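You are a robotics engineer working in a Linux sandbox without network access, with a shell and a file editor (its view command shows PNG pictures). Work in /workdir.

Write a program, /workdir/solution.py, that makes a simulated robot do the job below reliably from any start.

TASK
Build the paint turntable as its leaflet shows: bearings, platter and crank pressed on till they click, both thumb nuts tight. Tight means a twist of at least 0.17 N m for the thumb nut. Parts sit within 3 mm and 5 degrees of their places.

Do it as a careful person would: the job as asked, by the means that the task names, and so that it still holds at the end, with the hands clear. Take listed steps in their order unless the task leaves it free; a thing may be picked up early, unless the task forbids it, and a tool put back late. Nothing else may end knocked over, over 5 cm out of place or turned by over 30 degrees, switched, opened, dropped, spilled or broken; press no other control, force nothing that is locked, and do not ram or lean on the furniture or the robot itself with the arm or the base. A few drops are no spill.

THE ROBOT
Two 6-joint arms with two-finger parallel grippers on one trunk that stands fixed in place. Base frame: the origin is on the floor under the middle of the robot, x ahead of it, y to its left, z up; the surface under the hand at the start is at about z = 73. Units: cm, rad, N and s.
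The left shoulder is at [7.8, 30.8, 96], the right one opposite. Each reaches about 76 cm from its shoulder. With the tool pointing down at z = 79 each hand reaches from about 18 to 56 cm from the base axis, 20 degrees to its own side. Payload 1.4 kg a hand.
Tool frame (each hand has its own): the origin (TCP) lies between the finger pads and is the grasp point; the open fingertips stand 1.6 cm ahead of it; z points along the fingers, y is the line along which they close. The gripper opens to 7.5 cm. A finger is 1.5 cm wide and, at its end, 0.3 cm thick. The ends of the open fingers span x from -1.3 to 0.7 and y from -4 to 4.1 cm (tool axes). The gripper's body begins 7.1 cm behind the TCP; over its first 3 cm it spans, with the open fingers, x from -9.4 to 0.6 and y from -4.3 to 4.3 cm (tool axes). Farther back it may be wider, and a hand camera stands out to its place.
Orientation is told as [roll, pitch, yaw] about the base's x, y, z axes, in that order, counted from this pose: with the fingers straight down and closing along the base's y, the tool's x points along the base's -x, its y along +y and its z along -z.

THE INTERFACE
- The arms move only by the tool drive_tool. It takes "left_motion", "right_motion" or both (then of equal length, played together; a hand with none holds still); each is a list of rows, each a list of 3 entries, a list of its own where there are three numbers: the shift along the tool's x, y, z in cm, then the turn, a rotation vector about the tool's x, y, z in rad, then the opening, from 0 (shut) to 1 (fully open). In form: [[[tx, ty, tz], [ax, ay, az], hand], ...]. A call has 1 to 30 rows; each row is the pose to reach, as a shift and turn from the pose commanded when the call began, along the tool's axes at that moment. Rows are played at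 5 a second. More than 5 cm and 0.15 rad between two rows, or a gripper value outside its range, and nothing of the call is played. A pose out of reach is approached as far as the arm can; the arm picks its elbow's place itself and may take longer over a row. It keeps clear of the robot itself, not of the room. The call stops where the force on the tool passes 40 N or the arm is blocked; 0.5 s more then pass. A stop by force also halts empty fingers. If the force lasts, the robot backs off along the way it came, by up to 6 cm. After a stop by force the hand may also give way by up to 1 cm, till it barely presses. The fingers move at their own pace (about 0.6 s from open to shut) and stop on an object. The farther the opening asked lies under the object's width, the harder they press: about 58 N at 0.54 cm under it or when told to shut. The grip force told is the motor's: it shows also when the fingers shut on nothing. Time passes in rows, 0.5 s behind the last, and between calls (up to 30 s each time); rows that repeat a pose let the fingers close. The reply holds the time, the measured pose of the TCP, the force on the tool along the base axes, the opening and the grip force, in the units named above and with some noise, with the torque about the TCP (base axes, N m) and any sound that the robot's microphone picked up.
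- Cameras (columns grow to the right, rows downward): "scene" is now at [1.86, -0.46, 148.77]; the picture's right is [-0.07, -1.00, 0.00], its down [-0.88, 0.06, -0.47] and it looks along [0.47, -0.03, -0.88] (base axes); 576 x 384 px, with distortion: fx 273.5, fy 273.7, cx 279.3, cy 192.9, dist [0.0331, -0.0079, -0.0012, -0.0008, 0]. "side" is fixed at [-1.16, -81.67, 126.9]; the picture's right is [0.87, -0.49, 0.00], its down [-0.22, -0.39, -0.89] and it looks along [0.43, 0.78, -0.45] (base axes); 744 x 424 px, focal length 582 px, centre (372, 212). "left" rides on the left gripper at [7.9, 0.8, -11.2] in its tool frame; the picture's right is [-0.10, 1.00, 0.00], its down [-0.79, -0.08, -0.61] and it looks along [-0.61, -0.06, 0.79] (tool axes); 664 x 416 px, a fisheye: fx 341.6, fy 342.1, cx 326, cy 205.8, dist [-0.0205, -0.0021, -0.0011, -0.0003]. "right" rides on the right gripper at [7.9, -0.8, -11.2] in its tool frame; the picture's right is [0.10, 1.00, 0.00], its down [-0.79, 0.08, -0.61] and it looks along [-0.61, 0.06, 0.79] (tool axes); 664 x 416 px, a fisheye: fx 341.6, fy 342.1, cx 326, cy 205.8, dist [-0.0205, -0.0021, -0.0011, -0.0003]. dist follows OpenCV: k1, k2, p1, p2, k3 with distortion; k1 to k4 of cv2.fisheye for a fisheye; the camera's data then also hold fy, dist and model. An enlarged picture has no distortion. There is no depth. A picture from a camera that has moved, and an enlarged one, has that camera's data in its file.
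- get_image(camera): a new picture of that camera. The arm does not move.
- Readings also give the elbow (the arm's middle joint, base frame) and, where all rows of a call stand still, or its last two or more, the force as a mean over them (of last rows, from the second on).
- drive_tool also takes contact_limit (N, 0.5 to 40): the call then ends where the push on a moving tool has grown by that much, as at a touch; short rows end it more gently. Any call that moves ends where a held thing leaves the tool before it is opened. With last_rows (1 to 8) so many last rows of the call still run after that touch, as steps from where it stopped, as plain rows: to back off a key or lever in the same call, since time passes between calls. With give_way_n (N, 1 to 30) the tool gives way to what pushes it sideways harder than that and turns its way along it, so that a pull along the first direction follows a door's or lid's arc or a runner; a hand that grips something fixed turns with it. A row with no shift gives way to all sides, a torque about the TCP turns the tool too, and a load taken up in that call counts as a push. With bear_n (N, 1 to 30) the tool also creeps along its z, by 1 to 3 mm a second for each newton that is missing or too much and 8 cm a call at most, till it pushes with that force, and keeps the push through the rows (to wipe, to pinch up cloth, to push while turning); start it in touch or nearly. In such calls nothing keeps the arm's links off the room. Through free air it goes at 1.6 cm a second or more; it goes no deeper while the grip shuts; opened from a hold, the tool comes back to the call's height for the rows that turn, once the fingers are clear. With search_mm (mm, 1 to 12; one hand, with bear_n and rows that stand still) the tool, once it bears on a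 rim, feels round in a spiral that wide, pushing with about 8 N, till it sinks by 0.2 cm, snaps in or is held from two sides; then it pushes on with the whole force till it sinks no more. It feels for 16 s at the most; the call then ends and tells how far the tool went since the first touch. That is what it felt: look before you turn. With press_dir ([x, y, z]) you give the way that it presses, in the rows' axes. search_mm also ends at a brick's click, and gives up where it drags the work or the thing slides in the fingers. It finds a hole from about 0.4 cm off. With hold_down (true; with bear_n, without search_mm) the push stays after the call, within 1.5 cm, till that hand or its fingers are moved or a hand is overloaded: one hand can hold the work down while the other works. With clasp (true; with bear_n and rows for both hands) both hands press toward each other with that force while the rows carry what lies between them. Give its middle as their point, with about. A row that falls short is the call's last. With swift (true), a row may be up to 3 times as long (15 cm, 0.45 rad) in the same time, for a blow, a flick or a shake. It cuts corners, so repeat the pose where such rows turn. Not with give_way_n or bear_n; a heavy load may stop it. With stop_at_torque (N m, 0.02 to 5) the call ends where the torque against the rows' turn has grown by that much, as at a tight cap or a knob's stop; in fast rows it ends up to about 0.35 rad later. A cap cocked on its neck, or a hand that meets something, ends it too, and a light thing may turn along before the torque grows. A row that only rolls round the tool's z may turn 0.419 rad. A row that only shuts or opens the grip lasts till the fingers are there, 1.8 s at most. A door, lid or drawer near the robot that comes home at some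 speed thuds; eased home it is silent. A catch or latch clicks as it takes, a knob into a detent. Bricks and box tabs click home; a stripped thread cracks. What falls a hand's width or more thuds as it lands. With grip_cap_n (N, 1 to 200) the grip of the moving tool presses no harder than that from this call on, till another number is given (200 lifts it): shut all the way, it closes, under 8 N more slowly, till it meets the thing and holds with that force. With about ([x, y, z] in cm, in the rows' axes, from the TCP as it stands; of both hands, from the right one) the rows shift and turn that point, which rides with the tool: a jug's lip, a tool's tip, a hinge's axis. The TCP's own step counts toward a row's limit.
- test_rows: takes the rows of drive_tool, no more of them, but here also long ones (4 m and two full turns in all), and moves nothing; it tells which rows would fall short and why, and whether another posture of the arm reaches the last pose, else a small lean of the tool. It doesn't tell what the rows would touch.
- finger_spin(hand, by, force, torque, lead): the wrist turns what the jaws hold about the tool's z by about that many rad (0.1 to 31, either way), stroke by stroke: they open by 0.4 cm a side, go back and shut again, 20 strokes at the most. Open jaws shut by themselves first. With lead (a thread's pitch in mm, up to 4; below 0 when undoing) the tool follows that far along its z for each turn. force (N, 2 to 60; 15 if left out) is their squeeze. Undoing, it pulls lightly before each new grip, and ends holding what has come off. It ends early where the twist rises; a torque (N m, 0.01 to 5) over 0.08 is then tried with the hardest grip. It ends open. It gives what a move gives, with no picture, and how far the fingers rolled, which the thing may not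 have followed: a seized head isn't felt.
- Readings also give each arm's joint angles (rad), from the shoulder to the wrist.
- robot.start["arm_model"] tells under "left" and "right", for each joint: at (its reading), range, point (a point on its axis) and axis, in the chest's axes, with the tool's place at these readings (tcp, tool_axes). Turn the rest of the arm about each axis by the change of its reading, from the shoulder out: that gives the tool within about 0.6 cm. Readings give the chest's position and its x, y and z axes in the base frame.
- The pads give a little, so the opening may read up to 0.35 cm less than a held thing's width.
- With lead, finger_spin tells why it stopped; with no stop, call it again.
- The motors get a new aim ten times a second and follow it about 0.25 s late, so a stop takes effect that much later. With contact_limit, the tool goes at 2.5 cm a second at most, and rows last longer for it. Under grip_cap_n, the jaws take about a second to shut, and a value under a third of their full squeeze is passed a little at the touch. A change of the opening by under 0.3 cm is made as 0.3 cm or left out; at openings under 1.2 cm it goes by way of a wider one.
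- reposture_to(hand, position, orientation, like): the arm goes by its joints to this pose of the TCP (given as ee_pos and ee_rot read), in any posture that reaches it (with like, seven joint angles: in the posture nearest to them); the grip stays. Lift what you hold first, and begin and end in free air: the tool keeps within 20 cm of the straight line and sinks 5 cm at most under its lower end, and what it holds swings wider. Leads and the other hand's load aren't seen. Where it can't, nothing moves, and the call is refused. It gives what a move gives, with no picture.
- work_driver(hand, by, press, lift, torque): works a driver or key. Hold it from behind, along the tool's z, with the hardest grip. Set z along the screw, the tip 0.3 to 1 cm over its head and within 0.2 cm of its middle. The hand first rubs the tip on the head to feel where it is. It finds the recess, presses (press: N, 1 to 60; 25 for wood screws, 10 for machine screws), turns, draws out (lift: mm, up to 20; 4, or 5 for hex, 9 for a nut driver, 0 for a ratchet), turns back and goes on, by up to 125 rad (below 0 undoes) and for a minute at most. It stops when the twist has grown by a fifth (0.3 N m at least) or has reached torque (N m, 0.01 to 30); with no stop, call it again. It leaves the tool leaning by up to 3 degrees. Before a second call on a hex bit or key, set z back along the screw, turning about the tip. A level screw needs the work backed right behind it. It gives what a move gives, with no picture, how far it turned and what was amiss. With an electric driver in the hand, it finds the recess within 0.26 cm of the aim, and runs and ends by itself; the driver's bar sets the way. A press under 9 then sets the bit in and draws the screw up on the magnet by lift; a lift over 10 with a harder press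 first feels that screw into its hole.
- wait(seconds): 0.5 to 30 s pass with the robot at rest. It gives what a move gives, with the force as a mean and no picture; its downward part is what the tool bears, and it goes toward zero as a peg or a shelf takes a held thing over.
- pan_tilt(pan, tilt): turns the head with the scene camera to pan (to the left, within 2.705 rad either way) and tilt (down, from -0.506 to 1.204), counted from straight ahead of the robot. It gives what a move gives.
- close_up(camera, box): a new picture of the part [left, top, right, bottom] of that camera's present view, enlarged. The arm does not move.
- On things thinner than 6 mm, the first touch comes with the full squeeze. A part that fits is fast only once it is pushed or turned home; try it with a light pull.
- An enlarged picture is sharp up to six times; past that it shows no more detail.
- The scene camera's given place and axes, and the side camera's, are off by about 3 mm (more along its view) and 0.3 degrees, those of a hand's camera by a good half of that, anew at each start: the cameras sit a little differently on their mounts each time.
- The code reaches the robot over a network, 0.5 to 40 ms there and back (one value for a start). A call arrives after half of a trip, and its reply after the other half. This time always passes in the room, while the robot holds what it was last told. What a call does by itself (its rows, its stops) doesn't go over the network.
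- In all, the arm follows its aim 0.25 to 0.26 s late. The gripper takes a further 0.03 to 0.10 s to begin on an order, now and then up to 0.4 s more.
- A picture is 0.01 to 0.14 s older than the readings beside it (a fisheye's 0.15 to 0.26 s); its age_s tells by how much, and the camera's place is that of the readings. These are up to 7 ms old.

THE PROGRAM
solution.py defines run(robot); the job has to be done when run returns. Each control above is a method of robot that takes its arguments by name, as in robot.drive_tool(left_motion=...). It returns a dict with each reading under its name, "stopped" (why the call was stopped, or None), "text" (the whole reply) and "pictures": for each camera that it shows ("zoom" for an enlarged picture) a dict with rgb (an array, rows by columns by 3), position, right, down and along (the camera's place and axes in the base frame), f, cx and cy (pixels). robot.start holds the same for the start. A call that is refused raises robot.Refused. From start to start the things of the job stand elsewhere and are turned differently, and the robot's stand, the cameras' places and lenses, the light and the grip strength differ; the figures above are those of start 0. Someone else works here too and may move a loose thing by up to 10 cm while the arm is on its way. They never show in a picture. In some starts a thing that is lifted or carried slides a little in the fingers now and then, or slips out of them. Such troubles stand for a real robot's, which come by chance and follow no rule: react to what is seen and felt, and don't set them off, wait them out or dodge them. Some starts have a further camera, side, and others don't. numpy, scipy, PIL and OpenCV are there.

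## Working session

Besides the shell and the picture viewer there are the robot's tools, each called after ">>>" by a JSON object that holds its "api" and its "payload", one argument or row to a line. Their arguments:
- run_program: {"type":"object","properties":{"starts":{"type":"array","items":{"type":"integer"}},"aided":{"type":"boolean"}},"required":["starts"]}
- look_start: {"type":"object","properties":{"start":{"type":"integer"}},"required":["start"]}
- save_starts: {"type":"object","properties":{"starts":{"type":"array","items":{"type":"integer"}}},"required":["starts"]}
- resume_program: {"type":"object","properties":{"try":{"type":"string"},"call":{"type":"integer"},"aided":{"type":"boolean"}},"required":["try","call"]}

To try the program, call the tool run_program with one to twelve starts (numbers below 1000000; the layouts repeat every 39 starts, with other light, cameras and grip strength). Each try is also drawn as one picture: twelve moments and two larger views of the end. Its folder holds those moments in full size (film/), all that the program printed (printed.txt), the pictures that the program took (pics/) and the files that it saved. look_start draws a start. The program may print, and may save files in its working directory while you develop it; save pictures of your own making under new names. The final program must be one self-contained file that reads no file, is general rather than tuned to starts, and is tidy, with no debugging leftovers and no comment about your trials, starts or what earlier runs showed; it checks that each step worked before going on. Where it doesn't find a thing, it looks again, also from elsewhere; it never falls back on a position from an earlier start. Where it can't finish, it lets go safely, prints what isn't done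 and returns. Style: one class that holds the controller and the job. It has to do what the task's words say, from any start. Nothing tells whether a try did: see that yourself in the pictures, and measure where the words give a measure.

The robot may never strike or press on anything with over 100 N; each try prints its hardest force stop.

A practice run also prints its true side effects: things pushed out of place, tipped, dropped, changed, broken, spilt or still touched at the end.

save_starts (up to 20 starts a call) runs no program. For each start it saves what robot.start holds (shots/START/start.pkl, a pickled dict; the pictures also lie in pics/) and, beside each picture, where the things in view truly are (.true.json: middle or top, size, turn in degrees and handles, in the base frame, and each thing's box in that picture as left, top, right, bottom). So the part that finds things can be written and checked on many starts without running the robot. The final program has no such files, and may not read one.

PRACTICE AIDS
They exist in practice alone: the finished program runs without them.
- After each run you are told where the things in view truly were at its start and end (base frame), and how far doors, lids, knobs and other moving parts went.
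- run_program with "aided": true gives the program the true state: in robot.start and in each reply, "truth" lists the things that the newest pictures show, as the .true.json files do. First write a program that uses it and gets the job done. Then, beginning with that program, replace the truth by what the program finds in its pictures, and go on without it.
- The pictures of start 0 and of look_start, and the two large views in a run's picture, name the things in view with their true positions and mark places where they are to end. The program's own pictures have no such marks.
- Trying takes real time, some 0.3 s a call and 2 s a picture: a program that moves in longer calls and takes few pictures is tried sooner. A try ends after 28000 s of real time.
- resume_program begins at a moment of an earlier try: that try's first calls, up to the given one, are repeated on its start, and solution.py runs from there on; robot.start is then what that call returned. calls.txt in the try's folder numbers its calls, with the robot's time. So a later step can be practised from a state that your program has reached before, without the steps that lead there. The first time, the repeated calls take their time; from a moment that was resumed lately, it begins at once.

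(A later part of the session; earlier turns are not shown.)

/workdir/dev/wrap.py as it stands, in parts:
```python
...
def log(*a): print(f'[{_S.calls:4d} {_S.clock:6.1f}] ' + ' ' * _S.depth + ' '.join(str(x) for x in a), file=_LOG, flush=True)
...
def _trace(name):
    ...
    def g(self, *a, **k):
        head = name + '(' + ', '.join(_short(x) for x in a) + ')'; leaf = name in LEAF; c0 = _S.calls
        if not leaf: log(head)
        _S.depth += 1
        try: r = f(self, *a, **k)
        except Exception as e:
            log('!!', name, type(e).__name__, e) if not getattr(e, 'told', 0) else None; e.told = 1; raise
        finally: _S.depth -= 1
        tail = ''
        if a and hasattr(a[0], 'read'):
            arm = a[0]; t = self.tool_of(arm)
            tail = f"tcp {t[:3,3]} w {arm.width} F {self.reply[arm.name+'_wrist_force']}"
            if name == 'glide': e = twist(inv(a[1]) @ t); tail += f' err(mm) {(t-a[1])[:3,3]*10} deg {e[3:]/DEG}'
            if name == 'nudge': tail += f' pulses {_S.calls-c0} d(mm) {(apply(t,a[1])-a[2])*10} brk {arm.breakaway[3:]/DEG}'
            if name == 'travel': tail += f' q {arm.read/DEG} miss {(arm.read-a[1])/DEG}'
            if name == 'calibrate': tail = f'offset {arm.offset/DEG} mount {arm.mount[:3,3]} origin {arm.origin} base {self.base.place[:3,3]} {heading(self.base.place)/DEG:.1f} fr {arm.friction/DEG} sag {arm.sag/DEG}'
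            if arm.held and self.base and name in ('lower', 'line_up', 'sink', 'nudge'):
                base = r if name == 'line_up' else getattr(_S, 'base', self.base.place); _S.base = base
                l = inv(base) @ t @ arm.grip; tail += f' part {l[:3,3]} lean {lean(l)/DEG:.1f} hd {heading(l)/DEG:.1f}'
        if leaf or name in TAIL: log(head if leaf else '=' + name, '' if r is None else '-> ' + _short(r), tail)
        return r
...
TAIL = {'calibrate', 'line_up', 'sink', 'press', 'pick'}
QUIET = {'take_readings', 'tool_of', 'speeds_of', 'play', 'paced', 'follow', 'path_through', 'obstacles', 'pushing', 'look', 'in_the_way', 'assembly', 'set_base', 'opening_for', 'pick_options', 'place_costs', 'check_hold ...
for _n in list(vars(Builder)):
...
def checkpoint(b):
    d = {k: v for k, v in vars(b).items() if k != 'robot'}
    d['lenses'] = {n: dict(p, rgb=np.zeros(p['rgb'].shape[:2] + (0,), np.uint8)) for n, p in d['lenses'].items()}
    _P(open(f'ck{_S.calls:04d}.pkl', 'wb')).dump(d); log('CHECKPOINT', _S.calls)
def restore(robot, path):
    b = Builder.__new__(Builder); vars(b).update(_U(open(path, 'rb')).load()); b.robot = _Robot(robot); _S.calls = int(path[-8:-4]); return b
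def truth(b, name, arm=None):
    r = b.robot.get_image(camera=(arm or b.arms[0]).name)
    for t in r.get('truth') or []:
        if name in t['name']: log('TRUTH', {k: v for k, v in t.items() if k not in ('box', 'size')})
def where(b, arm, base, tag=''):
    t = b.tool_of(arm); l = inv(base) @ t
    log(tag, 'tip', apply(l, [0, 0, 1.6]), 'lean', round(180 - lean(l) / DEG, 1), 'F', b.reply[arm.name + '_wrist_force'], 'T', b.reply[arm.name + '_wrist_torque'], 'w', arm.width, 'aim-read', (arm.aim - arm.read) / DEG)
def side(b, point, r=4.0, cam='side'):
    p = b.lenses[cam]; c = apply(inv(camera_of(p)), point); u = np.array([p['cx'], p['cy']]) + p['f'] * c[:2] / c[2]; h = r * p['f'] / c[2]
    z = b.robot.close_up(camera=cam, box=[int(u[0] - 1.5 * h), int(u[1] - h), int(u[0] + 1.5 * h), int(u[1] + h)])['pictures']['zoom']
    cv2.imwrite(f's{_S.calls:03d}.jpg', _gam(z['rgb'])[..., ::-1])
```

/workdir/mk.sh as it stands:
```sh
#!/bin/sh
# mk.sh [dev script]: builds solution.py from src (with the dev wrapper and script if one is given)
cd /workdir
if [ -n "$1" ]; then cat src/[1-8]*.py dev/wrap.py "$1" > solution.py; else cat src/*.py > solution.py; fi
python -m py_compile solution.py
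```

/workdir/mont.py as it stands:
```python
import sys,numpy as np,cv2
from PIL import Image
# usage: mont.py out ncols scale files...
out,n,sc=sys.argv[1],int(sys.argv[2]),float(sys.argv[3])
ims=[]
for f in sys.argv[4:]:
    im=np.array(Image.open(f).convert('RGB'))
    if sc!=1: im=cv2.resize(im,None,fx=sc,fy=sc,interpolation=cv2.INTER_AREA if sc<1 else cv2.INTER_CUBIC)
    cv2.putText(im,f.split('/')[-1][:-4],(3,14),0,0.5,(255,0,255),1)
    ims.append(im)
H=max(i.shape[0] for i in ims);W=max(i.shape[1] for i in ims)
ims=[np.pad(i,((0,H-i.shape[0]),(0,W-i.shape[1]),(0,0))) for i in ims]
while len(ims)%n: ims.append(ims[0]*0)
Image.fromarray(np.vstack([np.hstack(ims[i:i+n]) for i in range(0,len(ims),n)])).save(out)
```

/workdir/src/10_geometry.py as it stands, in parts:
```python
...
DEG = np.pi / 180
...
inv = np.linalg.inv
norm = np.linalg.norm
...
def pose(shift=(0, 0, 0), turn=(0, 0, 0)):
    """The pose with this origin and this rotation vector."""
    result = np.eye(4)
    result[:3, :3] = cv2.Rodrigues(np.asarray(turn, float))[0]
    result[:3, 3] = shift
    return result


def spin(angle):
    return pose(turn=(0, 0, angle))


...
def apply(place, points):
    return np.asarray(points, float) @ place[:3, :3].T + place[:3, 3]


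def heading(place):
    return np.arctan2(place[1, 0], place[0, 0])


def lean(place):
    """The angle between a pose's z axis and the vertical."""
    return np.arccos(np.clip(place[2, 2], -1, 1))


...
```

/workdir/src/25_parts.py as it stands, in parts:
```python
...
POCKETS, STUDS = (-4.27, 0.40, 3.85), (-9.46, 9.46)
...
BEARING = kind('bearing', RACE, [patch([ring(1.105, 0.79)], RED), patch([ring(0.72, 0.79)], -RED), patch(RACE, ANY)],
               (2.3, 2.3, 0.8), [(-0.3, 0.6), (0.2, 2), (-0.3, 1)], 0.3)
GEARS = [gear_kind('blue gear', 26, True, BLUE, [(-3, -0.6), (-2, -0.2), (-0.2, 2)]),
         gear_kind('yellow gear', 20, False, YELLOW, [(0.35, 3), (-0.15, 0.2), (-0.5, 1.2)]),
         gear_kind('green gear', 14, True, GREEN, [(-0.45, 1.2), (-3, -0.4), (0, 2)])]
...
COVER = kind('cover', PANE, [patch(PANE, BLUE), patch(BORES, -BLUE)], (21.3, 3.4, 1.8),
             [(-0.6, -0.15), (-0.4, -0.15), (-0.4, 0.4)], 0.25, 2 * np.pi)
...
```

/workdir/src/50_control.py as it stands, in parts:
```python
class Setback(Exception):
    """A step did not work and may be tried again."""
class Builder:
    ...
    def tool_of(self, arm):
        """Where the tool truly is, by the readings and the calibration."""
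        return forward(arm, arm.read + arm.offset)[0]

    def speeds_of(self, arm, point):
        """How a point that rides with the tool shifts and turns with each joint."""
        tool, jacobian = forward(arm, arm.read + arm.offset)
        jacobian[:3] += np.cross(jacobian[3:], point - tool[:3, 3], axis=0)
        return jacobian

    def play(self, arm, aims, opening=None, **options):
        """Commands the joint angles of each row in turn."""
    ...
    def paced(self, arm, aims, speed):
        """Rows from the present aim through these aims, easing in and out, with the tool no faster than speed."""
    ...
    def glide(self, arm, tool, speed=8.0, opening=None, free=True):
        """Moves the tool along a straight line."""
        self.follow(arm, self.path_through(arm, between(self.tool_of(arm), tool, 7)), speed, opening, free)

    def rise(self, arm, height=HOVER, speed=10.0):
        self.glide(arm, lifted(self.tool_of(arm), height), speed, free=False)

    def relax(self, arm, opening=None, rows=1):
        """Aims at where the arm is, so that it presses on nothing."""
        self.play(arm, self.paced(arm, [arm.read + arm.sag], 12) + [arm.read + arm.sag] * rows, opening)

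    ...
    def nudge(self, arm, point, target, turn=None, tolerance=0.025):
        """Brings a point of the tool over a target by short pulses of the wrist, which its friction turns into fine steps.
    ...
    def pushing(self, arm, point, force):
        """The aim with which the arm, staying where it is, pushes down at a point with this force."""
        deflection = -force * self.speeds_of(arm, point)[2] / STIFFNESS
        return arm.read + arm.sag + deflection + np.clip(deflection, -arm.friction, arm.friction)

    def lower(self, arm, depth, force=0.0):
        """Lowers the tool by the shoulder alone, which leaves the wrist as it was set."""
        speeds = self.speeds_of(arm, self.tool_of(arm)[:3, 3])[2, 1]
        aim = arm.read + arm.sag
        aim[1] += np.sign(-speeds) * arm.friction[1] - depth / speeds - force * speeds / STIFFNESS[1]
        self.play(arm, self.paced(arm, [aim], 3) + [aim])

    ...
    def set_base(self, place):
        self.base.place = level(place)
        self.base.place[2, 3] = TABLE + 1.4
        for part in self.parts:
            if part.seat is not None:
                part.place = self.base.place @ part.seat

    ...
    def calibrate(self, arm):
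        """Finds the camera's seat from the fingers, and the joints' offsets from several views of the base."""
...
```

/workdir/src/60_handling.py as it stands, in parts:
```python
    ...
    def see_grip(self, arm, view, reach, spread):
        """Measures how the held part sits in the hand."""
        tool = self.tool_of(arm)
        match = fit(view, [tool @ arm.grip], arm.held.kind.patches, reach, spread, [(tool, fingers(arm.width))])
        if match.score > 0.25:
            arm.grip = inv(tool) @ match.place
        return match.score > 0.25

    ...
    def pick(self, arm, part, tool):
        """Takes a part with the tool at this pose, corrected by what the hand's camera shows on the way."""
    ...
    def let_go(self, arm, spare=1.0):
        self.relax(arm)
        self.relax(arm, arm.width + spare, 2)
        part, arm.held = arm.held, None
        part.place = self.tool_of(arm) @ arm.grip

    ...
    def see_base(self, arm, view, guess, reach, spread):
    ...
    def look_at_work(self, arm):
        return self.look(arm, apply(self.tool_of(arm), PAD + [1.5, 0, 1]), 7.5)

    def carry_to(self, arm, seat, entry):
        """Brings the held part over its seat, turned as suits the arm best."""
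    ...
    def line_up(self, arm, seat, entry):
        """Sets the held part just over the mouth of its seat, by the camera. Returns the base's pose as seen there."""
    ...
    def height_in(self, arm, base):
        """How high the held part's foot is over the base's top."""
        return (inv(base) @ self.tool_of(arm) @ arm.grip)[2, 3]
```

View /workdir/pics/m.png

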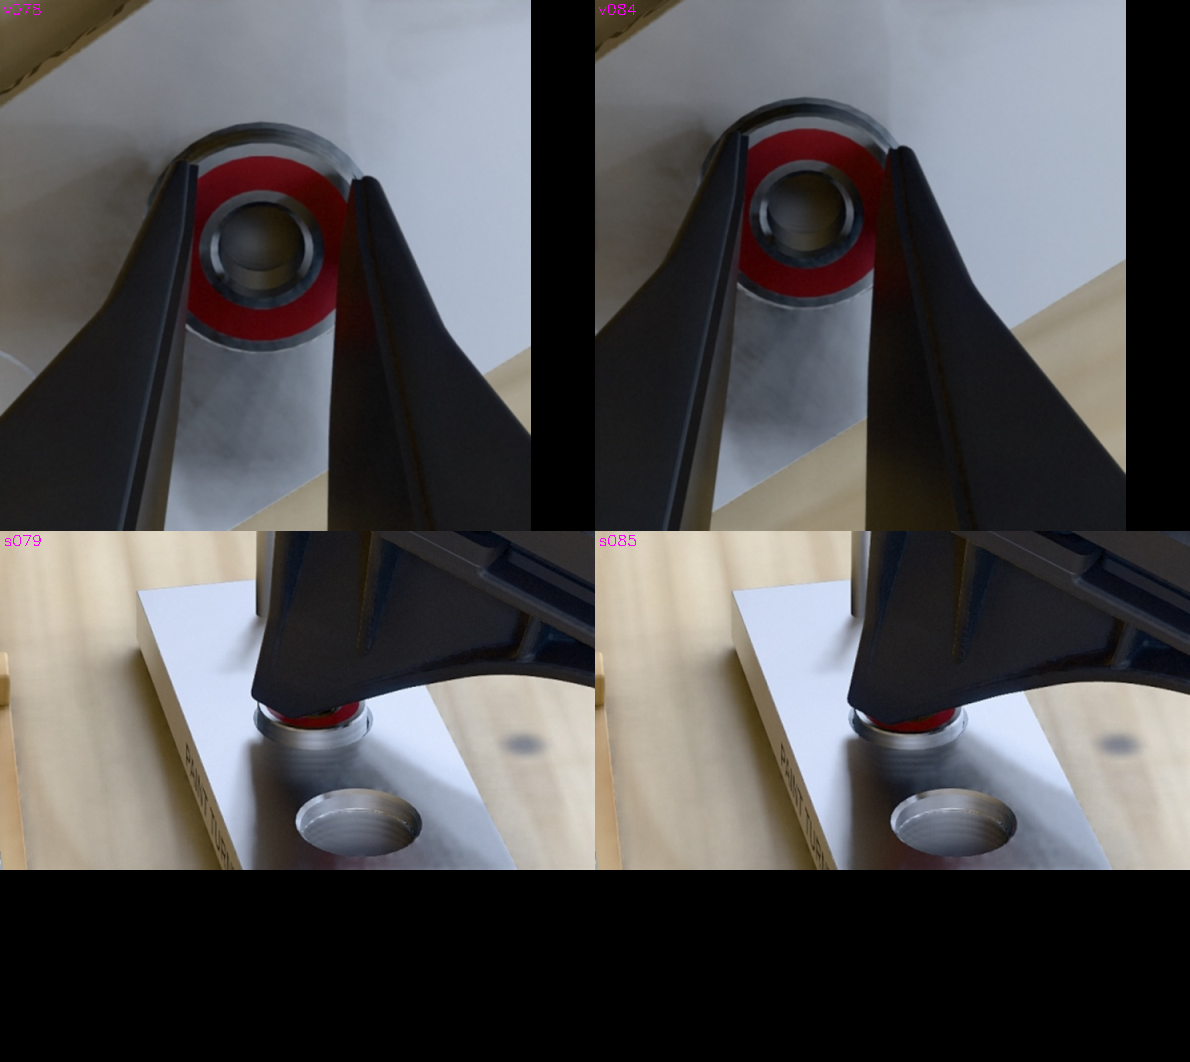

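```bash
cd /workdir
cat > src/70_fitting.py <<'EOF'

    def heard(self, sound):
        return sound in self.reply['text']

    def enter(self, arm, step):
        """Starts the held part on its seat. Returns the base's pose as seen there."""
        for _ in range(4):
            base = self.line_up(arm, step.seat, step.entry)
            self.lower(arm, self.height_in(arm, base) - step.entry + 0.15, 1.0)
            return base

    def sink(self, arm, base, step, height, turn=0.0):
        """Takes the held part down along its seat's axis."""
        now = inv(base) @ self.tool_of(arm) @ arm.grip
        goal = base @ pose((step.seat[0, 3], 0, height)) @ spin(0 if step.kind is COVER else heading(now) + turn)
        self.glide(arm, goal @ inv(arm.grip), 3, free=False)
        return self.height_in(arm, base)

    def push(self, arm, point, force):
        aim = self.pushing(arm, apply(self.tool_of(arm), point), force)
        self.play(arm, self.paced(arm, [aim], 5) + [aim, aim])

    def push_home(self, arm, point):
        """Presses harder and harder through a point of the tool until something clicks."""
        for force in (9, 15, 21, 27, 33):
            self.push(arm, point, force)
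            if self.heard('snap'):
                break
        clicked = self.heard('snap')
        self.relax(arm)
        self.relax(arm)
        return clicked

    def press_bearing(self, arm, part):
        """Presses a bearing that lies in its pocket, with a fingertip on either side of its bore."""
        tool = self.tool_of(arm)
        tip = np.array([np.clip(0.04 - 12 * tool[2, 0], -0.52, 0.6), 0, 1.6])
        for _ in range(3):
            self.glide(arm, pose(apply(part.place, [0, 0, 1.5]) - apply(tool, tip)) @ tool, 5)
            self.relax(arm, 1.6)
            base = self.see_base(arm, self.look_at_work(arm), self.base.place, 0.6, [0.2, 0.2, 0.2, 0.01, 0.01, 0.01])
            top = apply(base @ part.seat, [0, 0, 0.92])
            arc = self.speeds_of(arm, top)[:3, 1]
            self.glide(arm, pose(top + 0.35 * arc / arc[2] - apply(tool, tip)) @ tool, 4)
            self.nudge(arm, tip, top, tolerance=0.06)
            self.lower(arm, (apply(self.tool_of(arm), tip) - top)[2] + 0.05, 3)
            if self.push_home(arm, tip):
                return
        raise Setback('the bearing does not click')
EOF
cat >> dev/wrap.py <<'EOF'
def check(b, arm, base, step):
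    v = b.look_at_work(arm); keep = arm.grip.copy(), b.base.place.copy()
    b.see_grip(arm, v, 0.6, [0.05, 0.05, 0.05, 0.01, 0.01, 0.02]); base = b.see_base(arm, v, base, 0.4, [0.1, 0.1, 0.1, 0.005, 0.005, 0.005])
    l = inv(base) @ b.tool_of(arm) @ arm.grip; d = l[:3, 3] - [step.seat[0, 3], 0, 0]; ray = (inv(base) @ v.camera)[:3, 3] - l[:3, 3]; ray /= norm(ray)
    log('CHECK', step.kind.name, 'off(mm)', d * 10, 'lean', round(lean(l) / DEG, 1), 'hd', round(heading(l) / DEG, 1), 'ray', ray, 'F', b.reply[arm.name + '_wrist_force'])
    return base
def mkstep(kind, x, z, entry): return SimpleNamespace(kind=kind, seat=pose((x, 0, z)), entry=entry)
def fetch0(b, step):
    plans = [(b.plan(p, b.base.place @ step.seat, b.arms), p) for p in b.parts if p.kind is step.kind and p.seat is None]
    plan, part = min([e for e in plans if e[0]], key=lambda e: e[0].cost); arm = plan.arm
    if not arm.calibrated: b.calibrate(arm); plan = b.plan(part, b.base.place @ step.seat, [arm])
    b.pick(arm, part, plan.tool); b.carry_to(arm, step.seat, step.entry)
    return arm, part
EOF
sed -i "s/^LEAF = .*/LEAF = {'glide', 'nudge', 'travel', 'lower', 'plan', 'push', 'sink'}/; s/'loose', 'heard'/'loose', 'heard', 'relax'/; s/if arm.held and self.base and name in ('lower', 'line_up', 'sink', 'nudge')/if arm.held and self.base and name in ('lower', 'line_up', 'sink', 'push')/" dev/wrap.py
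cat > dev/x3.py <<'EOF'
def run(robot):
    b = restore(robot, '/workdir/runs/021_start12/ck0068.pkl'); arm = b.arms[0]
    part = min(b.parts, key=lambda p: norm(p.place[:3, 3] - [36, -6, 74])); part.seat = pose((POCKETS[0], 0, -0.33)); b.set_base(b.base.place)
    b.press_bearing(arm, part); b.rise(arm)
    try:
      for x in POCKETS[1:]:
        step = mkstep(BEARING, x, -0.33, -0.05); arm, part = fetch0(b, step)
        base = b.enter(arm, step); check(b, arm, base, step); b.let_go(arm); part.seat = step.seat; b.set_base(b.base.place)
        b.rise(arm, 1.2); b.press_bearing(arm, part); b.rise(arm); checkpoint(b)
      for kind, x in zip(GEARS, POCKETS):
        step = mkstep(kind, x, -0.35, 0.4); arm, part = fetch0(b, step); checkpoint(b)
        base = b.enter(arm, step); b.sink(arm, base, step, -0.5); check(b, arm, base, step); side(b, base[:3, 3], 7)
        b.let_go(arm); part.seat = step.seat; b.set_base(b.base.place); b.rise(arm); truth(b, kind.name); checkpoint(b)
    except Setback as e: print(e)
EOF
./mk.sh dev/x3.py
```

```text
(no output)
```

>>> {"api": "resume_program", "payload": {
  "try": "runs/021_start12",
  "call": 68,
  "aided": true
}}

```text
start 12: the program ran to its end; ended at 297 s after 210 calls; force stops 0; side effects: none; picture: runs/023_start12/film.png
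truly, at the start (base frame, cm): turntable base middle [36.6, -10.3, 75.8], turned -84.0 degrees; blue gear middle [52.0, -9.0, 76.0], turned -90.0 degrees; yellow gear middle [47.4, -27.5, 74.7], turned -9.0 degrees; green gear middle [37.5, -27.9, 75.3], turned 158.0 degrees; spacer sleeve middle [51.9, 18.3, 74.0], turned 34.0 degrees; spacer sleeve middle [59.4, 4.9, 74.0], turned -28.0 degrees; clear cover middle [26.9, -8.5, 74.6], turned -89.0 degrees; ball bearing middle [33.9, 11.6, 73.4], turned 151.0 degrees; ball bearing middle [21.7, 7.3, 73.4], turned -113.0 degrees; ball bearing middle [21.2, -2.5, 73.4], turned -124.0 degrees; thumb nut middle [28.0, 10.8, 73.7], turned 15.0 degrees; thumb nut middle [43.5, -17.4, 73.7], turned 87.0 degrees; white platter middle [46.8, 10.8, 74.0], turned 134.0 degrees; red crank middle [46.1, 2.3, 73.9], turned -174.0 degrees; blue pipe middle [31.5, -38.5, 78.1], turned 90.0 degrees; white pipe middle [36.5, -38.5, 78.1], turned 90.0 degrees
truly, at the end (base frame, cm): turntable base middle [36.6, -10.3, 75.8], turned -84.0 degrees; blue gear middle [36.2, -6.0, 76.5], turned -80.0 degrees; yellow gear middle [36.7, -10.6, 75.8], turned -61.0 degrees; green gear middle [36.9, -15.4, 76.6], turned 106.0 degrees; spacer sleeve middle [51.9, 18.3, 74.0], turned 34.0 degrees; spacer sleeve middle [59.4, 4.9, 74.0], turned -28.0 degrees; clear cover middle [26.9, -8.5, 74.6], turned -89.0 degrees; ball bearing middle [36.7, -10.6, 74.5], turned 127.0 degrees; ball bearing middle [37.0, -14.1, 74.5], turned -155.0 degrees; ball bearing middle [36.2, -6.0, 74.5], turned -158.0 degrees; thumb nut middle [28.0, 10.8, 73.7], turned 15.0 degrees; thumb nut middle [43.5, -17.4, 73.7], turned 87.0 degrees; white platter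 middle [46.8, 10.8, 74.0], turned 134.0 degrees; red crank middle [46.1, 2.3, 73.9], turned -174.0 degrees; white pipe middle [36.5, -38.5, 78.1], turned 90.0 degrees; red pipe middle [41.5, -38.5, 78.1], turned 90.0 degrees
```

```bash
cd /workdir && R=$(ls -d runs/* | tail -1); grep -v "glide\|travel" $R/log.txt | cut -c1-190
```

```text
[  68    0.0] press_bearing(right, bearing)
[  71   79.5]  fit pic71 score 0.53 n 478 d(mm) [-1.78  0.47 -1.01] (deg) [0.34 0.19 0.13] at [36.13 -9.84 74.3 ] lean 0.4
[  73   82.0]  nudge(right, [-0.52  0.    1.6 ], [35.7  -5.59 74.9 ])  tcp [36.   -5.38 77.34] w 1.57 F [0.6, -0.8, 0.3] pulses 1 d(mm) [3.9  1.88 7.59] brk [1.07 1.45 0.9 ]
[  74   83.7]  lower(right, 0.81, 3)  tcp [35.6  -5.61 76.5 ] w 1.57 F [-4.1, -2.4, 2.9]
[  74   83.7]  push_home(right, [-0.52  0.    1.6 ])
[  75   85.4]   push(right, [-0.52  0.    1.6 ], 9)  tcp [35.72 -5.69 76.25] w 1.57 F [0.1, -0.1, 10.3]
[  76   86.9]      > drive_tool None heard: snap
[  76   86.9]   push(right, [-0.52  0.    1.6 ], 15)  tcp [35.77 -5.76 75.99] w 1.57 F [2.1, 0.9, 16.9]
[  79   91.1] plan(bearing, [ 36.17 -10.23  74.07], [right,left]) -> right c7.5 [  0.   0. -16.] 
[  79   91.1] plan(bearing, [ 36.17 -10.23  74.07], [right,left]) -> right c6.0 [  0.   345.03   8.  ] 
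[  79   91.1] pick(right, bearing, [33.63 12.   74.89])
[  81   94.0]  fit pic81 score 0.62 n 510 d(mm) [0.92 1.41 0.2 ] (deg) [ 0.2  -0.6   0.69] at [33.78 12.13 73.02] lean 0.6
[  83   96.2]  fit pic83 score 0.58 n 570 d(mm) [ 0.18  0.41 -0.72] (deg) [0.35 0.11 0.82] at [33.8  12.17 72.95] lean 0.8
[  87  101.0]  fit pic87 score 0.58 n 464 d(mm) [-0.91  0.23  1.19] (deg) [-0.01 -0.   -0.09] at [33.87 12.21 78.48] lean 0.8
[  87  101.0] =pick  tcp [33.87 12.19 80.25] w 2.44 F [0.1, 0.0, -2.7]
[  87  101.0] carry_to(right, [ 0.4   0.   -0.33], -0.05)
[  88  103.7] enter(right, bearing)
[  88  103.7]  line_up(right, [ 0.4   0.   -0.33], -0.05)
[  89  103.7]   fit pic89 score 0.63 n 237 d(mm) [-0.01 -0.06 -0.08] (deg) [-0.1   0.03  0.01] at [ 35.87 -10.56  76.15] lean 0.8
[  89  103.7]   fit pic89 score 0.54 n 473 d(mm) [ 1.53  2.23 -2.06] (deg) [ 0.63 -0.12  0.15] at [36.36 -9.97 74.19] lean 0.6
[  98  113.0]   nudge(right, [ 0.26 -0.01  1.77], [ 36.4  -10.36  74.14], None)  tcp [ 36.68 -10.21  76.43] w 2.44 F [-1.5, -0.4, -0.9] pulses 8 d(mm) [2.82 1.49 4.94] brk [0.91 1.01 0.9 ]
[  99  113.0]   fit pic99 score 0.64 n 236 d(mm) [-0.07 -0.01  0.06] (deg) [-0.02  0.08  0.04] at [ 36.68 -10.21  74.64] lean 0.7
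[  99  113.0]   fit pic99 score 0.52 n 530 d(mm) [ 0.43 -0.55  1.01] (deg) [ 0.09 -0.16  0.02] at [ 36.31 -10.01  74.29] lean 0.8
[ 102  116.0]   nudge(right, [ 0.27 -0.01  1.76], [ 36.35 -10.41  74.25], None)  tcp [ 36.56 -10.29  76.42] w 2.44 F [-2.4, -0.8, -0.1] pulses 3 d(mm) [2.   1.16 3.95] brk [0.94 0.91 0.9 ]
[ 103  116.0]   fit pic103 score 0.61 n 237 d(mm) [-0.05  0.01  0.05] (deg) [-0.02  0.05  0.04] at [ 36.55 -10.29  74.65] lean 0.5
[ 103  116.0]   fit pic103 score 0.50 n 519 d(mm) [ 0.32 -0.34 -0.09] (deg) [-0.05 -0.02  0.03] at [ 36.28 -10.05  74.28] lean 0.7
[ 103  116.0]  =line_up -> [ 36.28 -10.05  74.28] tcp [ 36.56 -10.29  76.42] w 2.44 F [-2.4, -0.8, -0.1] part [0.27 0.24 0.36] lean 0.3 hd 60.1
[ 104  117.6]  lower(right, 0.56, 1.00)  tcp [ 36.37 -10.37  76.03] w 2.44 F [-5.5, -2.6, 4.7] part [ 0.33  0.03 -0.03] lean 1.0 hd 60.0
[ 105  117.6] fit pic105 score 0.61 n 237 d(mm) [-0.07  0.02  0.08] (deg) [-0.03  0.05 -0.  ] at [ 36.34 -10.37  74.26] lean 0.7
[ 105  117.6] fit pic105 score 0.51 n 496 d(mm) [-0.19 -0.4  -0.81] (deg) [-0.11 -0.06 -0.01] at [ 36.24 -10.03  74.2 ] lean 0.7
[ 105  117.6] CHECK bearing off(mm) [-0.55  0.65  0.56] lean 0.9 hd 60.0 ray [-0.42 -0.46  0.78] F [-5.5, -2.6, 4.7]
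[ 105  117.6] let_go(right)
[ 108  120.9] press_bearing(right, bearing)
[ 111  123.0]  fit pic111 score 0.53 n 682 d(mm) [ 0.23  0.75 -1.14] (deg) [ 0.8  -0.44 -0.05] at [ 36.32 -10.05  74.29] lean 0.9
[ 115  127.2]  nudge(right, [0.6 0.  1.6], [ 36.35 -10.44  74.88])  tcp [ 36.88 -10.52  77.11] w 1.54 F [-2.8, -1.3, -1.1] pulses 3 d(mm) [2.57 1.47 5.56] brk [0.98 1.07 0.9 ]
[ 116  129.0]  lower(right, 0.61, 3)  tcp [ 36.53 -10.66  76.44] w 1.54 F [-2.1, -1.9, 3.6]
[ 116  129.0]  push_home(right, [0.6 0.  1.6])
[ 117  130.7]   push(right, [0.6 0.  1.6], 9)  tcp [ 36.53 -10.71  76.27] w 1.54 F [0.7, 0.8, 14.4]
[ 118  132.2]      > drive_tool None heard: snap
[ 118  132.2]   push(right, [0.6 0.  1.6], 15)  tcp [ 36.48 -10.72  76.09] w 1.54 F [0.1, 1.3, 18.5]
[ 121  136.2] CHECKPOINT 121
[ 121  136.2] plan(bearing, [ 36.71 -13.88  74.07], [right,left]) -> right c7.7 [  0.   0. -16.] 
[ 121  136.2] pick(right, bearing, [22.01  7.65 74.91])
[ 123  139.1]  fit pic123 score 0.57 n 517 d(mm) [-5.09  3.41  1.99] (deg) [ 0.93 -0.14 -0.03] at [21.09  8.   73.2 ] lean 1.0
[ 126  142.5]  fit pic126 score 0.54 n 570 d(mm) [ 0.66  0.47 -1.02] (deg) [ 0.17 -0.06 -1.18] at [21.16  8.05 73.1 ] lean 1.2
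[ 130  147.2]  fit pic130 score 0.41 n 477 d(mm) [-0.04  0.01  0.58] (deg) [ 0.1   0.03 -0.26] at [21.29  8.22 78.61] lean 1.3
[ 130  147.2] =pick  tcp [21.72  8.17 80.49] w 2.46 F [0.8, -0.8, -3.2]
[ 130  147.2] carry_to(right, [ 3.85  0.   -0.33], -0.05)
[ 131  150.1] enter(right, bearing)
[ 131  150.1]  line_up(right, [ 3.85  0.   -0.33], -0.05)
[ 132  150.1]   fit pic132 score 0.62 n 234 d(mm) [-0.   -0.09 -0.33] (deg) [-0.    0.24  0.04] at [ 36.66 -13.98  76.17] lean 0.3
[ 132  150.1]   fit pic132 score 0.67 n 578 d(mm) [-0.06 -2.26 -3.01] (deg) [ 1.3  -0.61 -0.25] at [ 36.09 -10.07  74.1 ] lean 1.4
[ 136  154.8]   nudge(right, [-0.11 -0.01  1.96], [ 36.47 -13.9   74.09], None)  tcp [ 37.17 -14.06  76.68] w 2.46 F [-2.7, 0.2, -0.6] pulses 3 d(mm) [4.2  1.22 6.69] brk [1.02 1.32 0.9 ]
[ 137  154.8]   fit pic137 score 0.62 n 234 d(mm) [ 0.01 -0.01 -0.11] (deg) [-0.07  0.15  0.05] at [ 36.89 -13.78  74.75] lean 0.9
[ 137  154.8]   fit pic137 score 0.68 n 601 d(mm) [-0.57 -0.78  0.95] (deg) [0.26 0.05 0.11] at [ 36.01 -10.02  74.19] lean 1.7
[ 141  158.6]   nudge(right, [-0.11 -0.01  1.97], [ 36.39 -13.85  74.18], None)  tcp [ 37.09 -14.03  76.71] w 2.46 F [-2.5, -0.5, 0.7] pulses 4 d(mm) [3.97 1.01 5.98] brk [0.92 1.28 0.9 ]
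[ 142  158.6]   fit pic142 score 0.62 n 235 d(mm) [ 0.    0.   -0.09] (deg) [-0.04  0.12  0.03] at [ 36.79 -13.75  74.77] lean 0.5
[ 142  158.6]   fit pic142 score 0.69 n 585 d(mm) [-0.11 -0.09 -0.2 ] (deg) [ 0.11 -0.05  0.07] at [ 36.   -10.01  74.17] lean 1.8
[ 142  158.6]  =line_up -> [ 36.   -10.01  74.17] tcp [ 37.09 -14.03  76.71] w 2.46 F [-2.5, -0.5, 0.7] part [3.81 0.43 0.54] lean 1.5 hd 39.8
[ 143  160.5]  lower(right, 0.74, 1.00)  tcp [ 36.66 -14.13  76.02] w 2.46 F [-4.7, -1.1, 4.4] part [ 3.85 -0.07 -0.12] lean 2.8 hd 39.7
[ 144  160.5] fit pic144 score 0.57 n 235 d(mm) [-0.05 -0.07  0.15] (deg) [-0.22 -0.01  0.05] at [ 36.3  -13.85  74.1 ] lean 1.2
[ 144  160.5] fit pic144 score 0.68 n 564 d(mm) [ 0.08 -0.54 -0.86] (deg) [ 0.04  0.16 -0.07] at [ 35.95 -10.02  74.08] lean 1.8
[ 144  160.5] CHECK bearing off(mm) [-0.04 -0.22 -0.09] lean 3.0 hd 39.8 ray [-0.16 -0.18  0.97] F [-4.7, -1.1, 4.4]
[ 144  160.5] let_go(right)
[ 147  163.8] press_bearing(right, bearing)
[ 150  166.1]  fit pic150 score 0.67 n 673 d(mm) [-0.51  0.64 -1.77] (deg) [ 1.03 -0.58  0.08] at [36.01 -9.96 74.22] lean 1.2
[ 155  171.6]  nudge(right, [-0.52  0.    1.6 ], [ 36.38 -13.79  74.85])  tcp [ 36.78 -13.64  77.22] w 1.57 F [-0.4, 0.3, -1.4] pulses 4 d(mm) [4.22 1.26 6.84] brk [1.13 1.42 0.9 ]
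[ 156  173.3]  lower(right, 0.73, 3)  tcp [ 36.32 -13.73  76.45] w 1.57 F [-4.2, -0.7, 4.5]
[ 156  173.3]  push_home(right, [-0.52  0.    1.6 ])
[ 157  175.0]   push(right, [-0.52  0.    1.6 ], 9)  tcp [ 36.45 -13.85  76.21] w 1.57 F [-0.6, -0.6, 10.2]
[ 158  176.6]      > drive_tool None heard: snap
[ 158  176.6]   push(right, [-0.52  0.    1.6 ], 15)  tcp [ 36.53 -13.9   75.99] w 1.57 F [2.0, 0.8, 17.8]
[ 161  180.6] CHECKPOINT 161
[ 161  180.6] plan(blue gear, [35.58 -5.71 74.05], [right,left]) -> right c1.0 [0. 0. 8.] 
[ 161  180.6] pick(right, blue gear, [52.25 -8.65 76.93])
[ 163  183.4]  fit pic163 score 0.65 n 445 d(mm) [-2.17 -1.05  4.64] (deg) [-1.03 -1.23  0.58] at [52.05 -8.73 73.47] lean 0.4
[ 165  186.3]  fit pic165 score 0.59 n 332 d(mm) [-1.05  1.08 -1.55] (deg) [ 0.12  0.15 -0.41] at [51.93 -8.64 73.32] lean 0.3
[ 168  189.8]  nudge(right, [0.1  0.   1.15], [51.92 -8.64 76.09])  tcp [51.9  -8.64 77.51] w 2.97 F [-5.6, -2.8, -0.3] pulses 2 d(mm) [0.41 0.21 2.72] brk [1.43 1.57 0.9 ]
[ 169  191.3]  lower(right, 0.27)  tcp [51.73 -8.69 77.16] w 2.97 F [-7.1, -3.1, 2.4]
[ 172  194.4]  fit pic172 score 0.63 n 296 d(mm) [0.03 0.39 0.81] (deg) [ 0.6  -1.08 -0.58] at [51.98 -8.7  78.73] lean 1.7
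[ 172  194.4] =pick  tcp [51.79 -8.78 82.62] w 1.04 F [0.4, -1.0, -3.2]
[ 172  194.4] carry_to(right, [-4.27  0.   -0.35], 0.40)
[ 173  197.1] CHECKPOINT 173
[ 173  197.1] enter(right, blue gear)
[ 173  197.1]  line_up(right, [-4.27  0.   -0.35], 0.40)
[ 174  197.1]   fit pic174 score 0.70 n 292 d(mm) [ 0.12 -0.14 -0.27] (deg) [-0.17  0.08 -0.04] at [35.5  -5.95 76.33] lean 1.1
[ 174  197.1]   fit pic174 score 0.55 n 554 d(mm) [-2.63  5.57 -2.65] (deg) [ 1.13  0.13 -0.15] at [36.53 -9.64 74.13] lean 1.1
[ 183  206.4]   nudge(right, [0.31 0.03 3.91], [36.11 -5.4  74.54], None)  tcp [36.11 -5.3  79.  ] w 1.04 F [-0.1, 0.2, -0.8] pulses 8 d(mm) [1.83 1.67 5.34] brk [1.02 1.08 0.9 ]
[ 184  206.4]   fit pic184 score 0.65 n 297 d(mm) [ 0.01 -0.11 -0.04] (deg) [-0.18 -0.05  0.03] at [36.3  -5.24 75.07] lean 0.9
[ 184  206.4]   fit pic184 score 0.55 n 549 d(mm) [ 1.66 -0.86  0.81] (deg) [ 0.16  0.02 -0.17] at [36.46 -9.82 74.21] lean 1.3
[ 192  213.9]   nudge(right, [0.31 0.02 3.91], [36.05 -5.57 74.63], None)  tcp [36.08 -5.46 79.04] w 1.04 F [0.2, -0.2, -2.1] pulses 8 d(mm) [2.04 1.57 4.96] brk [1.11 1.11 0.9 ]
[ 193  213.9]   fit pic193 score 0.64 n 296 d(mm) [ 0.01 -0.07 -0.01] (deg) [-0.17 -0.01  0.  ] at [36.26 -5.42 75.12] lean 0.7
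[ 193  213.9]   fit pic193 score 0.56 n 562 d(mm) [0.35 0.19 0.09] (deg) [ 0.02  0.07 -0.04] at [36.48 -9.85 74.22] lean 1.3
[ 193  213.9]  =line_up -> [36.48 -9.85 74.22] tcp [36.08 -5.46 79.04] w 1.04 F [0.2, -0.2, -2.1] part [-4.44  0.21  0.88] lean 0.6 hd 110.1
[ 194  215.8]  lower(right, 0.63, 1.00)  tcp [35.83 -5.58 78.45] w 1.04 F [-2.3, -2.5, 1.4] part [-4.3  -0.11  0.28] lean 1.6 hd 110.1
[ 195  217.5] sink(right, [36.48 -9.85 74.22], blue gear, -0.50) -> -0.22 tcp [35.84 -5.62 77.94] w 1.04 F [4.8, 3.7, -1.3] part [-4.31 -0.03 -0.22] lean 0.2 hd 110.2
[ 196  217.5] fit pic196 score 0.55 n 297 d(mm) [ 0.04 -0.01 -0.08] (deg) [ 0.02 -0.06  0.08] at [36.06 -5.57 74.01] lean 1.3
[ 196  217.5] fit pic196 score 0.53 n 545 d(mm) [-0.41 -0.06  0.2 ] (deg) [0.14 0.1  0.05] at [36.47 -9.81 74.24] lean 1.5
[ 196  217.5] CHECK blue gear off(mm) [ 0.06 -0.2  -2.57] lean 0.3 hd 110.2 ray [ 0.17 -0.53  0.83] F [4.8, 3.7, -1.3]
[ 197  217.5] let_go(right)
[ 201  221.5]   > get_image None taken
[ 201  221.5] TRUTH {'name': 'blue gear', 'centre': [36.2, -6.0, 76.5], 'yaw': -72.0, 'tilt': 0, 'foot_top_z': [74.1, 78.8]}
[ 201  221.5] CHECKPOINT 201
[ 201  221.5] plan(yellow gear, [ 36.51 -10.21  74.05], [right,left]) -> right c0.3 [  0.   345.03   0.  ] 
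[ 201  221.5] pick(right, yellow gear, [ 47.36 -27.13  76.86])
[ 203  224.1]  fit pic203 score 0.58 n 417 d(mm) [-4.9  -3.82 -4.05] (deg) [-1.68  0.36 -0.13] at [ 46.84 -27.43  72.59] lean 0.2
[ 205  226.4]  fit pic205 score 0.50 n 306 d(mm) [ 1.6  -0.71 -0.44] (deg) [-0.21 -0.06  0.05] at [ 47.   -27.47  72.55] lean 0.2
[ 209  230.9]  fit pic209 score 0.62 n 276 d(mm) [-1.36  0.95  1.04] (deg) [0.78 0.29 0.6 ] at [ 47.18 -27.28  78.26] lean 1.0
[ 209  230.9] =pick  tcp [ 47.34 -27.38  82.08] w 1.06 F [-0.6, -0.5, -3.8]
[ 209  230.9] carry_to(right, [ 0.4   0.   -0.35], 0.40)
[ 210  233.8] CHECKPOINT 210
[ 210  233.8] enter(right, yellow gear)
[ 210  233.8]  line_up(right, [ 0.4   0.   -0.35], 0.40)
[ 211  233.8]   fit pic211 score 0.62 n 266 d(mm) [ 0.16 -0.15 -0.38] (deg) [ 0.07 -0.04  0.12] at [ 36.36 -10.39  76.16] lean 0.7
[ 211  233.8]   fit pic211 score 0.66 n 100 d(mm) [-1.33 -1.38 -0.94] (deg) [ 0.09 -0.03  0.1 ] at [36.32 -9.69 74.31] lean 0.1
[ 220  242.8]   nudge(right, [0.15 0.02 3.86], [ 36.36 -10.09  74.71], None)  tcp [ 36.76 -10.06  79.15] w 1.04 F [0.8, -0.7, -2.4] pulses 8 d(mm) [3.32 1.55 5.79] brk [1.14 1.08 0.9 ]
[ 221  242.8]   fit pic221 score 0.63 n 265 d(mm) [-0.   -0.03 -0.02] (deg) [-0.08 -0.03  0.06] at [36.69 -9.94 75.28] lean 0.1
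[ 221  242.8]   fit pic221 score 0.69 n 127 d(mm) [ 0.35 -1.01  0.37] (deg) [ 0.06 -0.08  0.36] at [36.23 -9.74 74.34] lean 0.2
[ 229  250.5]   nudge(right, [0.15 0.02 3.86], [ 36.27 -10.13  74.74], None)  tcp [ 36.73 -10.09  79.2 ] w 1.04 F [0.2, 0.2, -1.0] pulses 8 d(mm) [3.87 1.65 5.93] brk [1.08 1.07 0.9 ]
[ 230  250.5]   fit pic230 score 0.62 n 267 d(mm) [ 0.01 -0.05 -0.04] (deg) [-0.08 -0.15  0.12] at [36.65 -9.97 75.33] lean 0.2
[ 230  250.5]   fit pic230 score 0.69 n 125 d(mm) [ 0.29 -0.18  0.12] (deg) [ 0.02 -0.03  0.  ] at [36.21 -9.77 74.35] lean 0.2
[ 237  257.2]   nudge(right, [0.14 0.02 3.87], [ 36.25 -10.16  74.76], None)  tcp [ 36.7  -10.08  79.28] w 1.04 F [1.1, 0.8, -2.6] pulses 7 d(mm) [3.65 1.94 6.6 ] brk [1.13 1.05 0.9 ]
[ 238  257.2]   fit pic238 score 0.61 n 267 d(mm) [ 0.05 -0.02 -0.04] (deg) [-0.02 -0.12  0.07] at [36.62 -9.97 75.41] lean 0.4
[ 238  257.2]   fit pic238 score 0.68 n 119 d(mm) [-0.42 -0.08  0.33] (deg) [ 0.04  0.04 -0.01] at [36.2  -9.73 74.39] lean 0.2
[ 238  257.2]  =line_up -> [36.2  -9.73 74.39] tcp [ 36.7  -10.08  79.28] w 1.04 F [1.1, 0.8, -2.6] part [0.29 0.4  1.02] lean 0.4 hd 40.1
[ 239  259.1]  lower(right, 0.77, 1.00)  tcp [ 36.36 -10.25  78.58] w 1.04 F [-4.5, -3.2, 0.8] part [ 0.45 -0.04  0.32] lean 1.7 hd 40.2
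[ 240  260.6] sink(right, [36.2  -9.73 74.39], yellow gear, -0.50) -> 0.07 tcp [ 36.3  -10.29  78.33] w 1.04 F [4.8, 1.8, 3.7] part [ 0.46 -0.01  0.07] lean 0.3 hd 40.1
[ 241  260.6] fit pic241 score 0.61 n 268 d(mm) [ 0.05 -0.07 -0.04] (deg) [-0.19  0.04  0.03] at [ 36.23 -10.19  74.46] lean 0.4
[ 241  260.6] fit pic241 score 0.64 n 113 d(mm) [ 0.08 -0.06 -0.78] (deg) [0.02 0.03 0.02] at [36.19 -9.73 74.31] lean 0.2
[ 241  260.6] CHECK yellow gear off(mm) [ 0.61 -0.09  1.49] lean 0.5 hd 40.1 ray [-0.44 -0.16  0.88] F [4.8, 1.8, 3.7]
[ 242  260.6] let_go(right)
[ 246  264.8]   > get_image None taken
[ 246  264.8] TRUTH {'name': 'yellow gear', 'centre': [36.7, -10.6, 75.8], 'yaw': -63.0, 'tilt': 0, 'foot_top_z': [74.1, 77.5]}
[ 246  264.8] CHECKPOINT 246
[ 246  264.8] plan(green gear, [ 36.59 -13.56  74.05], [right,left]) -> right c1.0 [  0.   330.02   0.  ] 
[ 246  264.8] pick(right, green gear, [ 37.45 -27.47  76.86])
[ 248  267.4]  fit pic248 score 0.51 n 276 d(mm) [-4.35 -6.66 -5.5 ] (deg) [0.45 0.63 0.63] at [ 37.08 -28.17  72.46] lean 0.7
[ 251  270.8]  fit pic251 score 0.45 n 268 d(mm) [0.31 2.08 1.33] (deg) [ 0.27 -0.78 -0.95] at [ 37.09 -27.96  72.59] lean 1.3
[ 255  275.3]  fit pic255 score 0.52 n 192 d(mm) [-0.95  0.66  1.48] (deg) [-0.47 -0.55 -0.19] at [ 37.51 -27.77  78.69] lean 2.8
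[ 255  275.3] =pick  tcp [ 37.58 -27.87  82.6 ] w 1.04 F [-0.7, 0.4, -3.7]
[ 255  275.3] carry_to(right, [ 3.85  0.   -0.35], 0.40)
[ 256  278.2] CHECKPOINT 256
[ 256  278.2] enter(right, green gear)
[ 256  278.2]  line_up(right, [ 3.85  0.   -0.35], 0.40)
[ 257  278.2]   fit pic257 score 0.63 n 184 d(mm) [ 0.14 -0.13 -0.33] (deg) [-0.   -0.15  0.01] at [ 36.97 -13.46  77.04] lean 0.6
[ 257  278.2]   fit pic257 score 0.66 n 135 d(mm) [-0.62  1.88 -0.4 ] (deg) [ 0.52 -0.25 -0.48] at [36.37 -9.65 74.36] lean 0.6
[ 262  284.2]   nudge(right, [ 0.22 -0.    3.93], [ 36.73 -13.48  74.78], None)  tcp [ 37.07 -13.65  79.23] w 1.04 F [-0.2, 0.7, -0.2] pulses 4 d(mm) [3.27 1.28 5.24] brk [1.27 1.02 0.9 ]
[ 263  284.2]   fit pic263 score 0.61 n 184 d(mm) [ 0.05  0.   -0.11] (deg) [ 0.03 -0.04 -0.02] at [ 37.07 -13.36  75.29] lean 0.8
[ 263  284.2]   fit pic263 score 0.66 n 96 d(mm) [ 1.13 -2.12 -0.13] (deg) [-0.04 -0.07  0.42] at [36.17 -9.79 74.35] lean 0.6
[ 269  289.9]   nudge(right, [0.22 0.   3.94], [ 36.56 -13.61  74.77], None)  tcp [ 36.91 -13.78  79.23] w 1.04 F [0.5, -0.8, -1.4] pulses 6 d(mm) [3.16 1.   5.23] brk [1.03 0.98 0.9 ]
[ 270  289.9]   fit pic270 score 0.58 n 184 d(mm) [ 0.11  0.01 -0.18] (deg) [ 0.12 -0.02  0.09] at [ 36.89 -13.52  75.27] lean 0.5
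[ 270  289.9]   fit pic270 score 0.66 n 97 d(mm) [ 0.29 -0.05  0.02] (deg) [-0.01  0.02  0.04] at [36.17 -9.81 74.35] lean 0.5
[ 270  289.9]  =line_up -> [36.17 -9.81 74.35] tcp [ 36.91 -13.78  79.23] w 1.04 F [0.5, -0.8, -1.4] part [3.76 0.34 0.9 ] lean 0.2 hd 40.0
[ 271  291.5]  lower(right, 0.65, 1.00)  tcp [ 36.69 -13.87  78.77] w 1.04 F [-3.7, -2.6, 5.2] part [3.84 0.06 0.44] lean 0.7 hd 40.0
[ 272  293.1] sink(right, [36.17 -9.81 74.35], green gear, -0.50) -> 0.24 tcp [ 36.73 -14.04  78.57] w 1.04 F [1.5, -3.1, 10.8] part [4.04 0.09 0.24] lean 0.5 hd 39.9
[ 273  293.1] fit pic273 score 0.59 n 182 d(mm) [ 0.03 -0.   -0.06] (deg) [ 0.12 -0.06  0.27] at [ 36.68 -13.82  74.6 ] lean 0.5
[ 273  293.1] fit pic273 score 0.65 n 90 d(mm) [ 0.06 -0.63 -1.71] (deg) [-0.04  0.02  0.12] at [36.11 -9.83 74.18] lean 0.5
[ 273  293.1] CHECK green gear off(mm) [1.86 1.47 4.05] lean 0.3 hd 40.0 ray [-0.44 -0.09  0.89] F [1.5, -3.1, 10.8]
[ 274  293.1] let_go(right)
[ 278  297.1]   > get_image None taken
[ 278  297.1] TRUTH {'name': 'green gear', 'centre': [36.9, -15.4, 76.6], 'yaw': 106.0, 'tilt': 38, 'foot_top_z': [73.6, 79.6]}
[ 278  297.1] CHECKPOINT 278
```

```bash
cd /workdir && R=runs/023_start12; python mont.py pics/m.png 3 0.7 $R/v{193,238,270,241,273}.jpg $R/s274.jpg
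```

```text
(no output)
```

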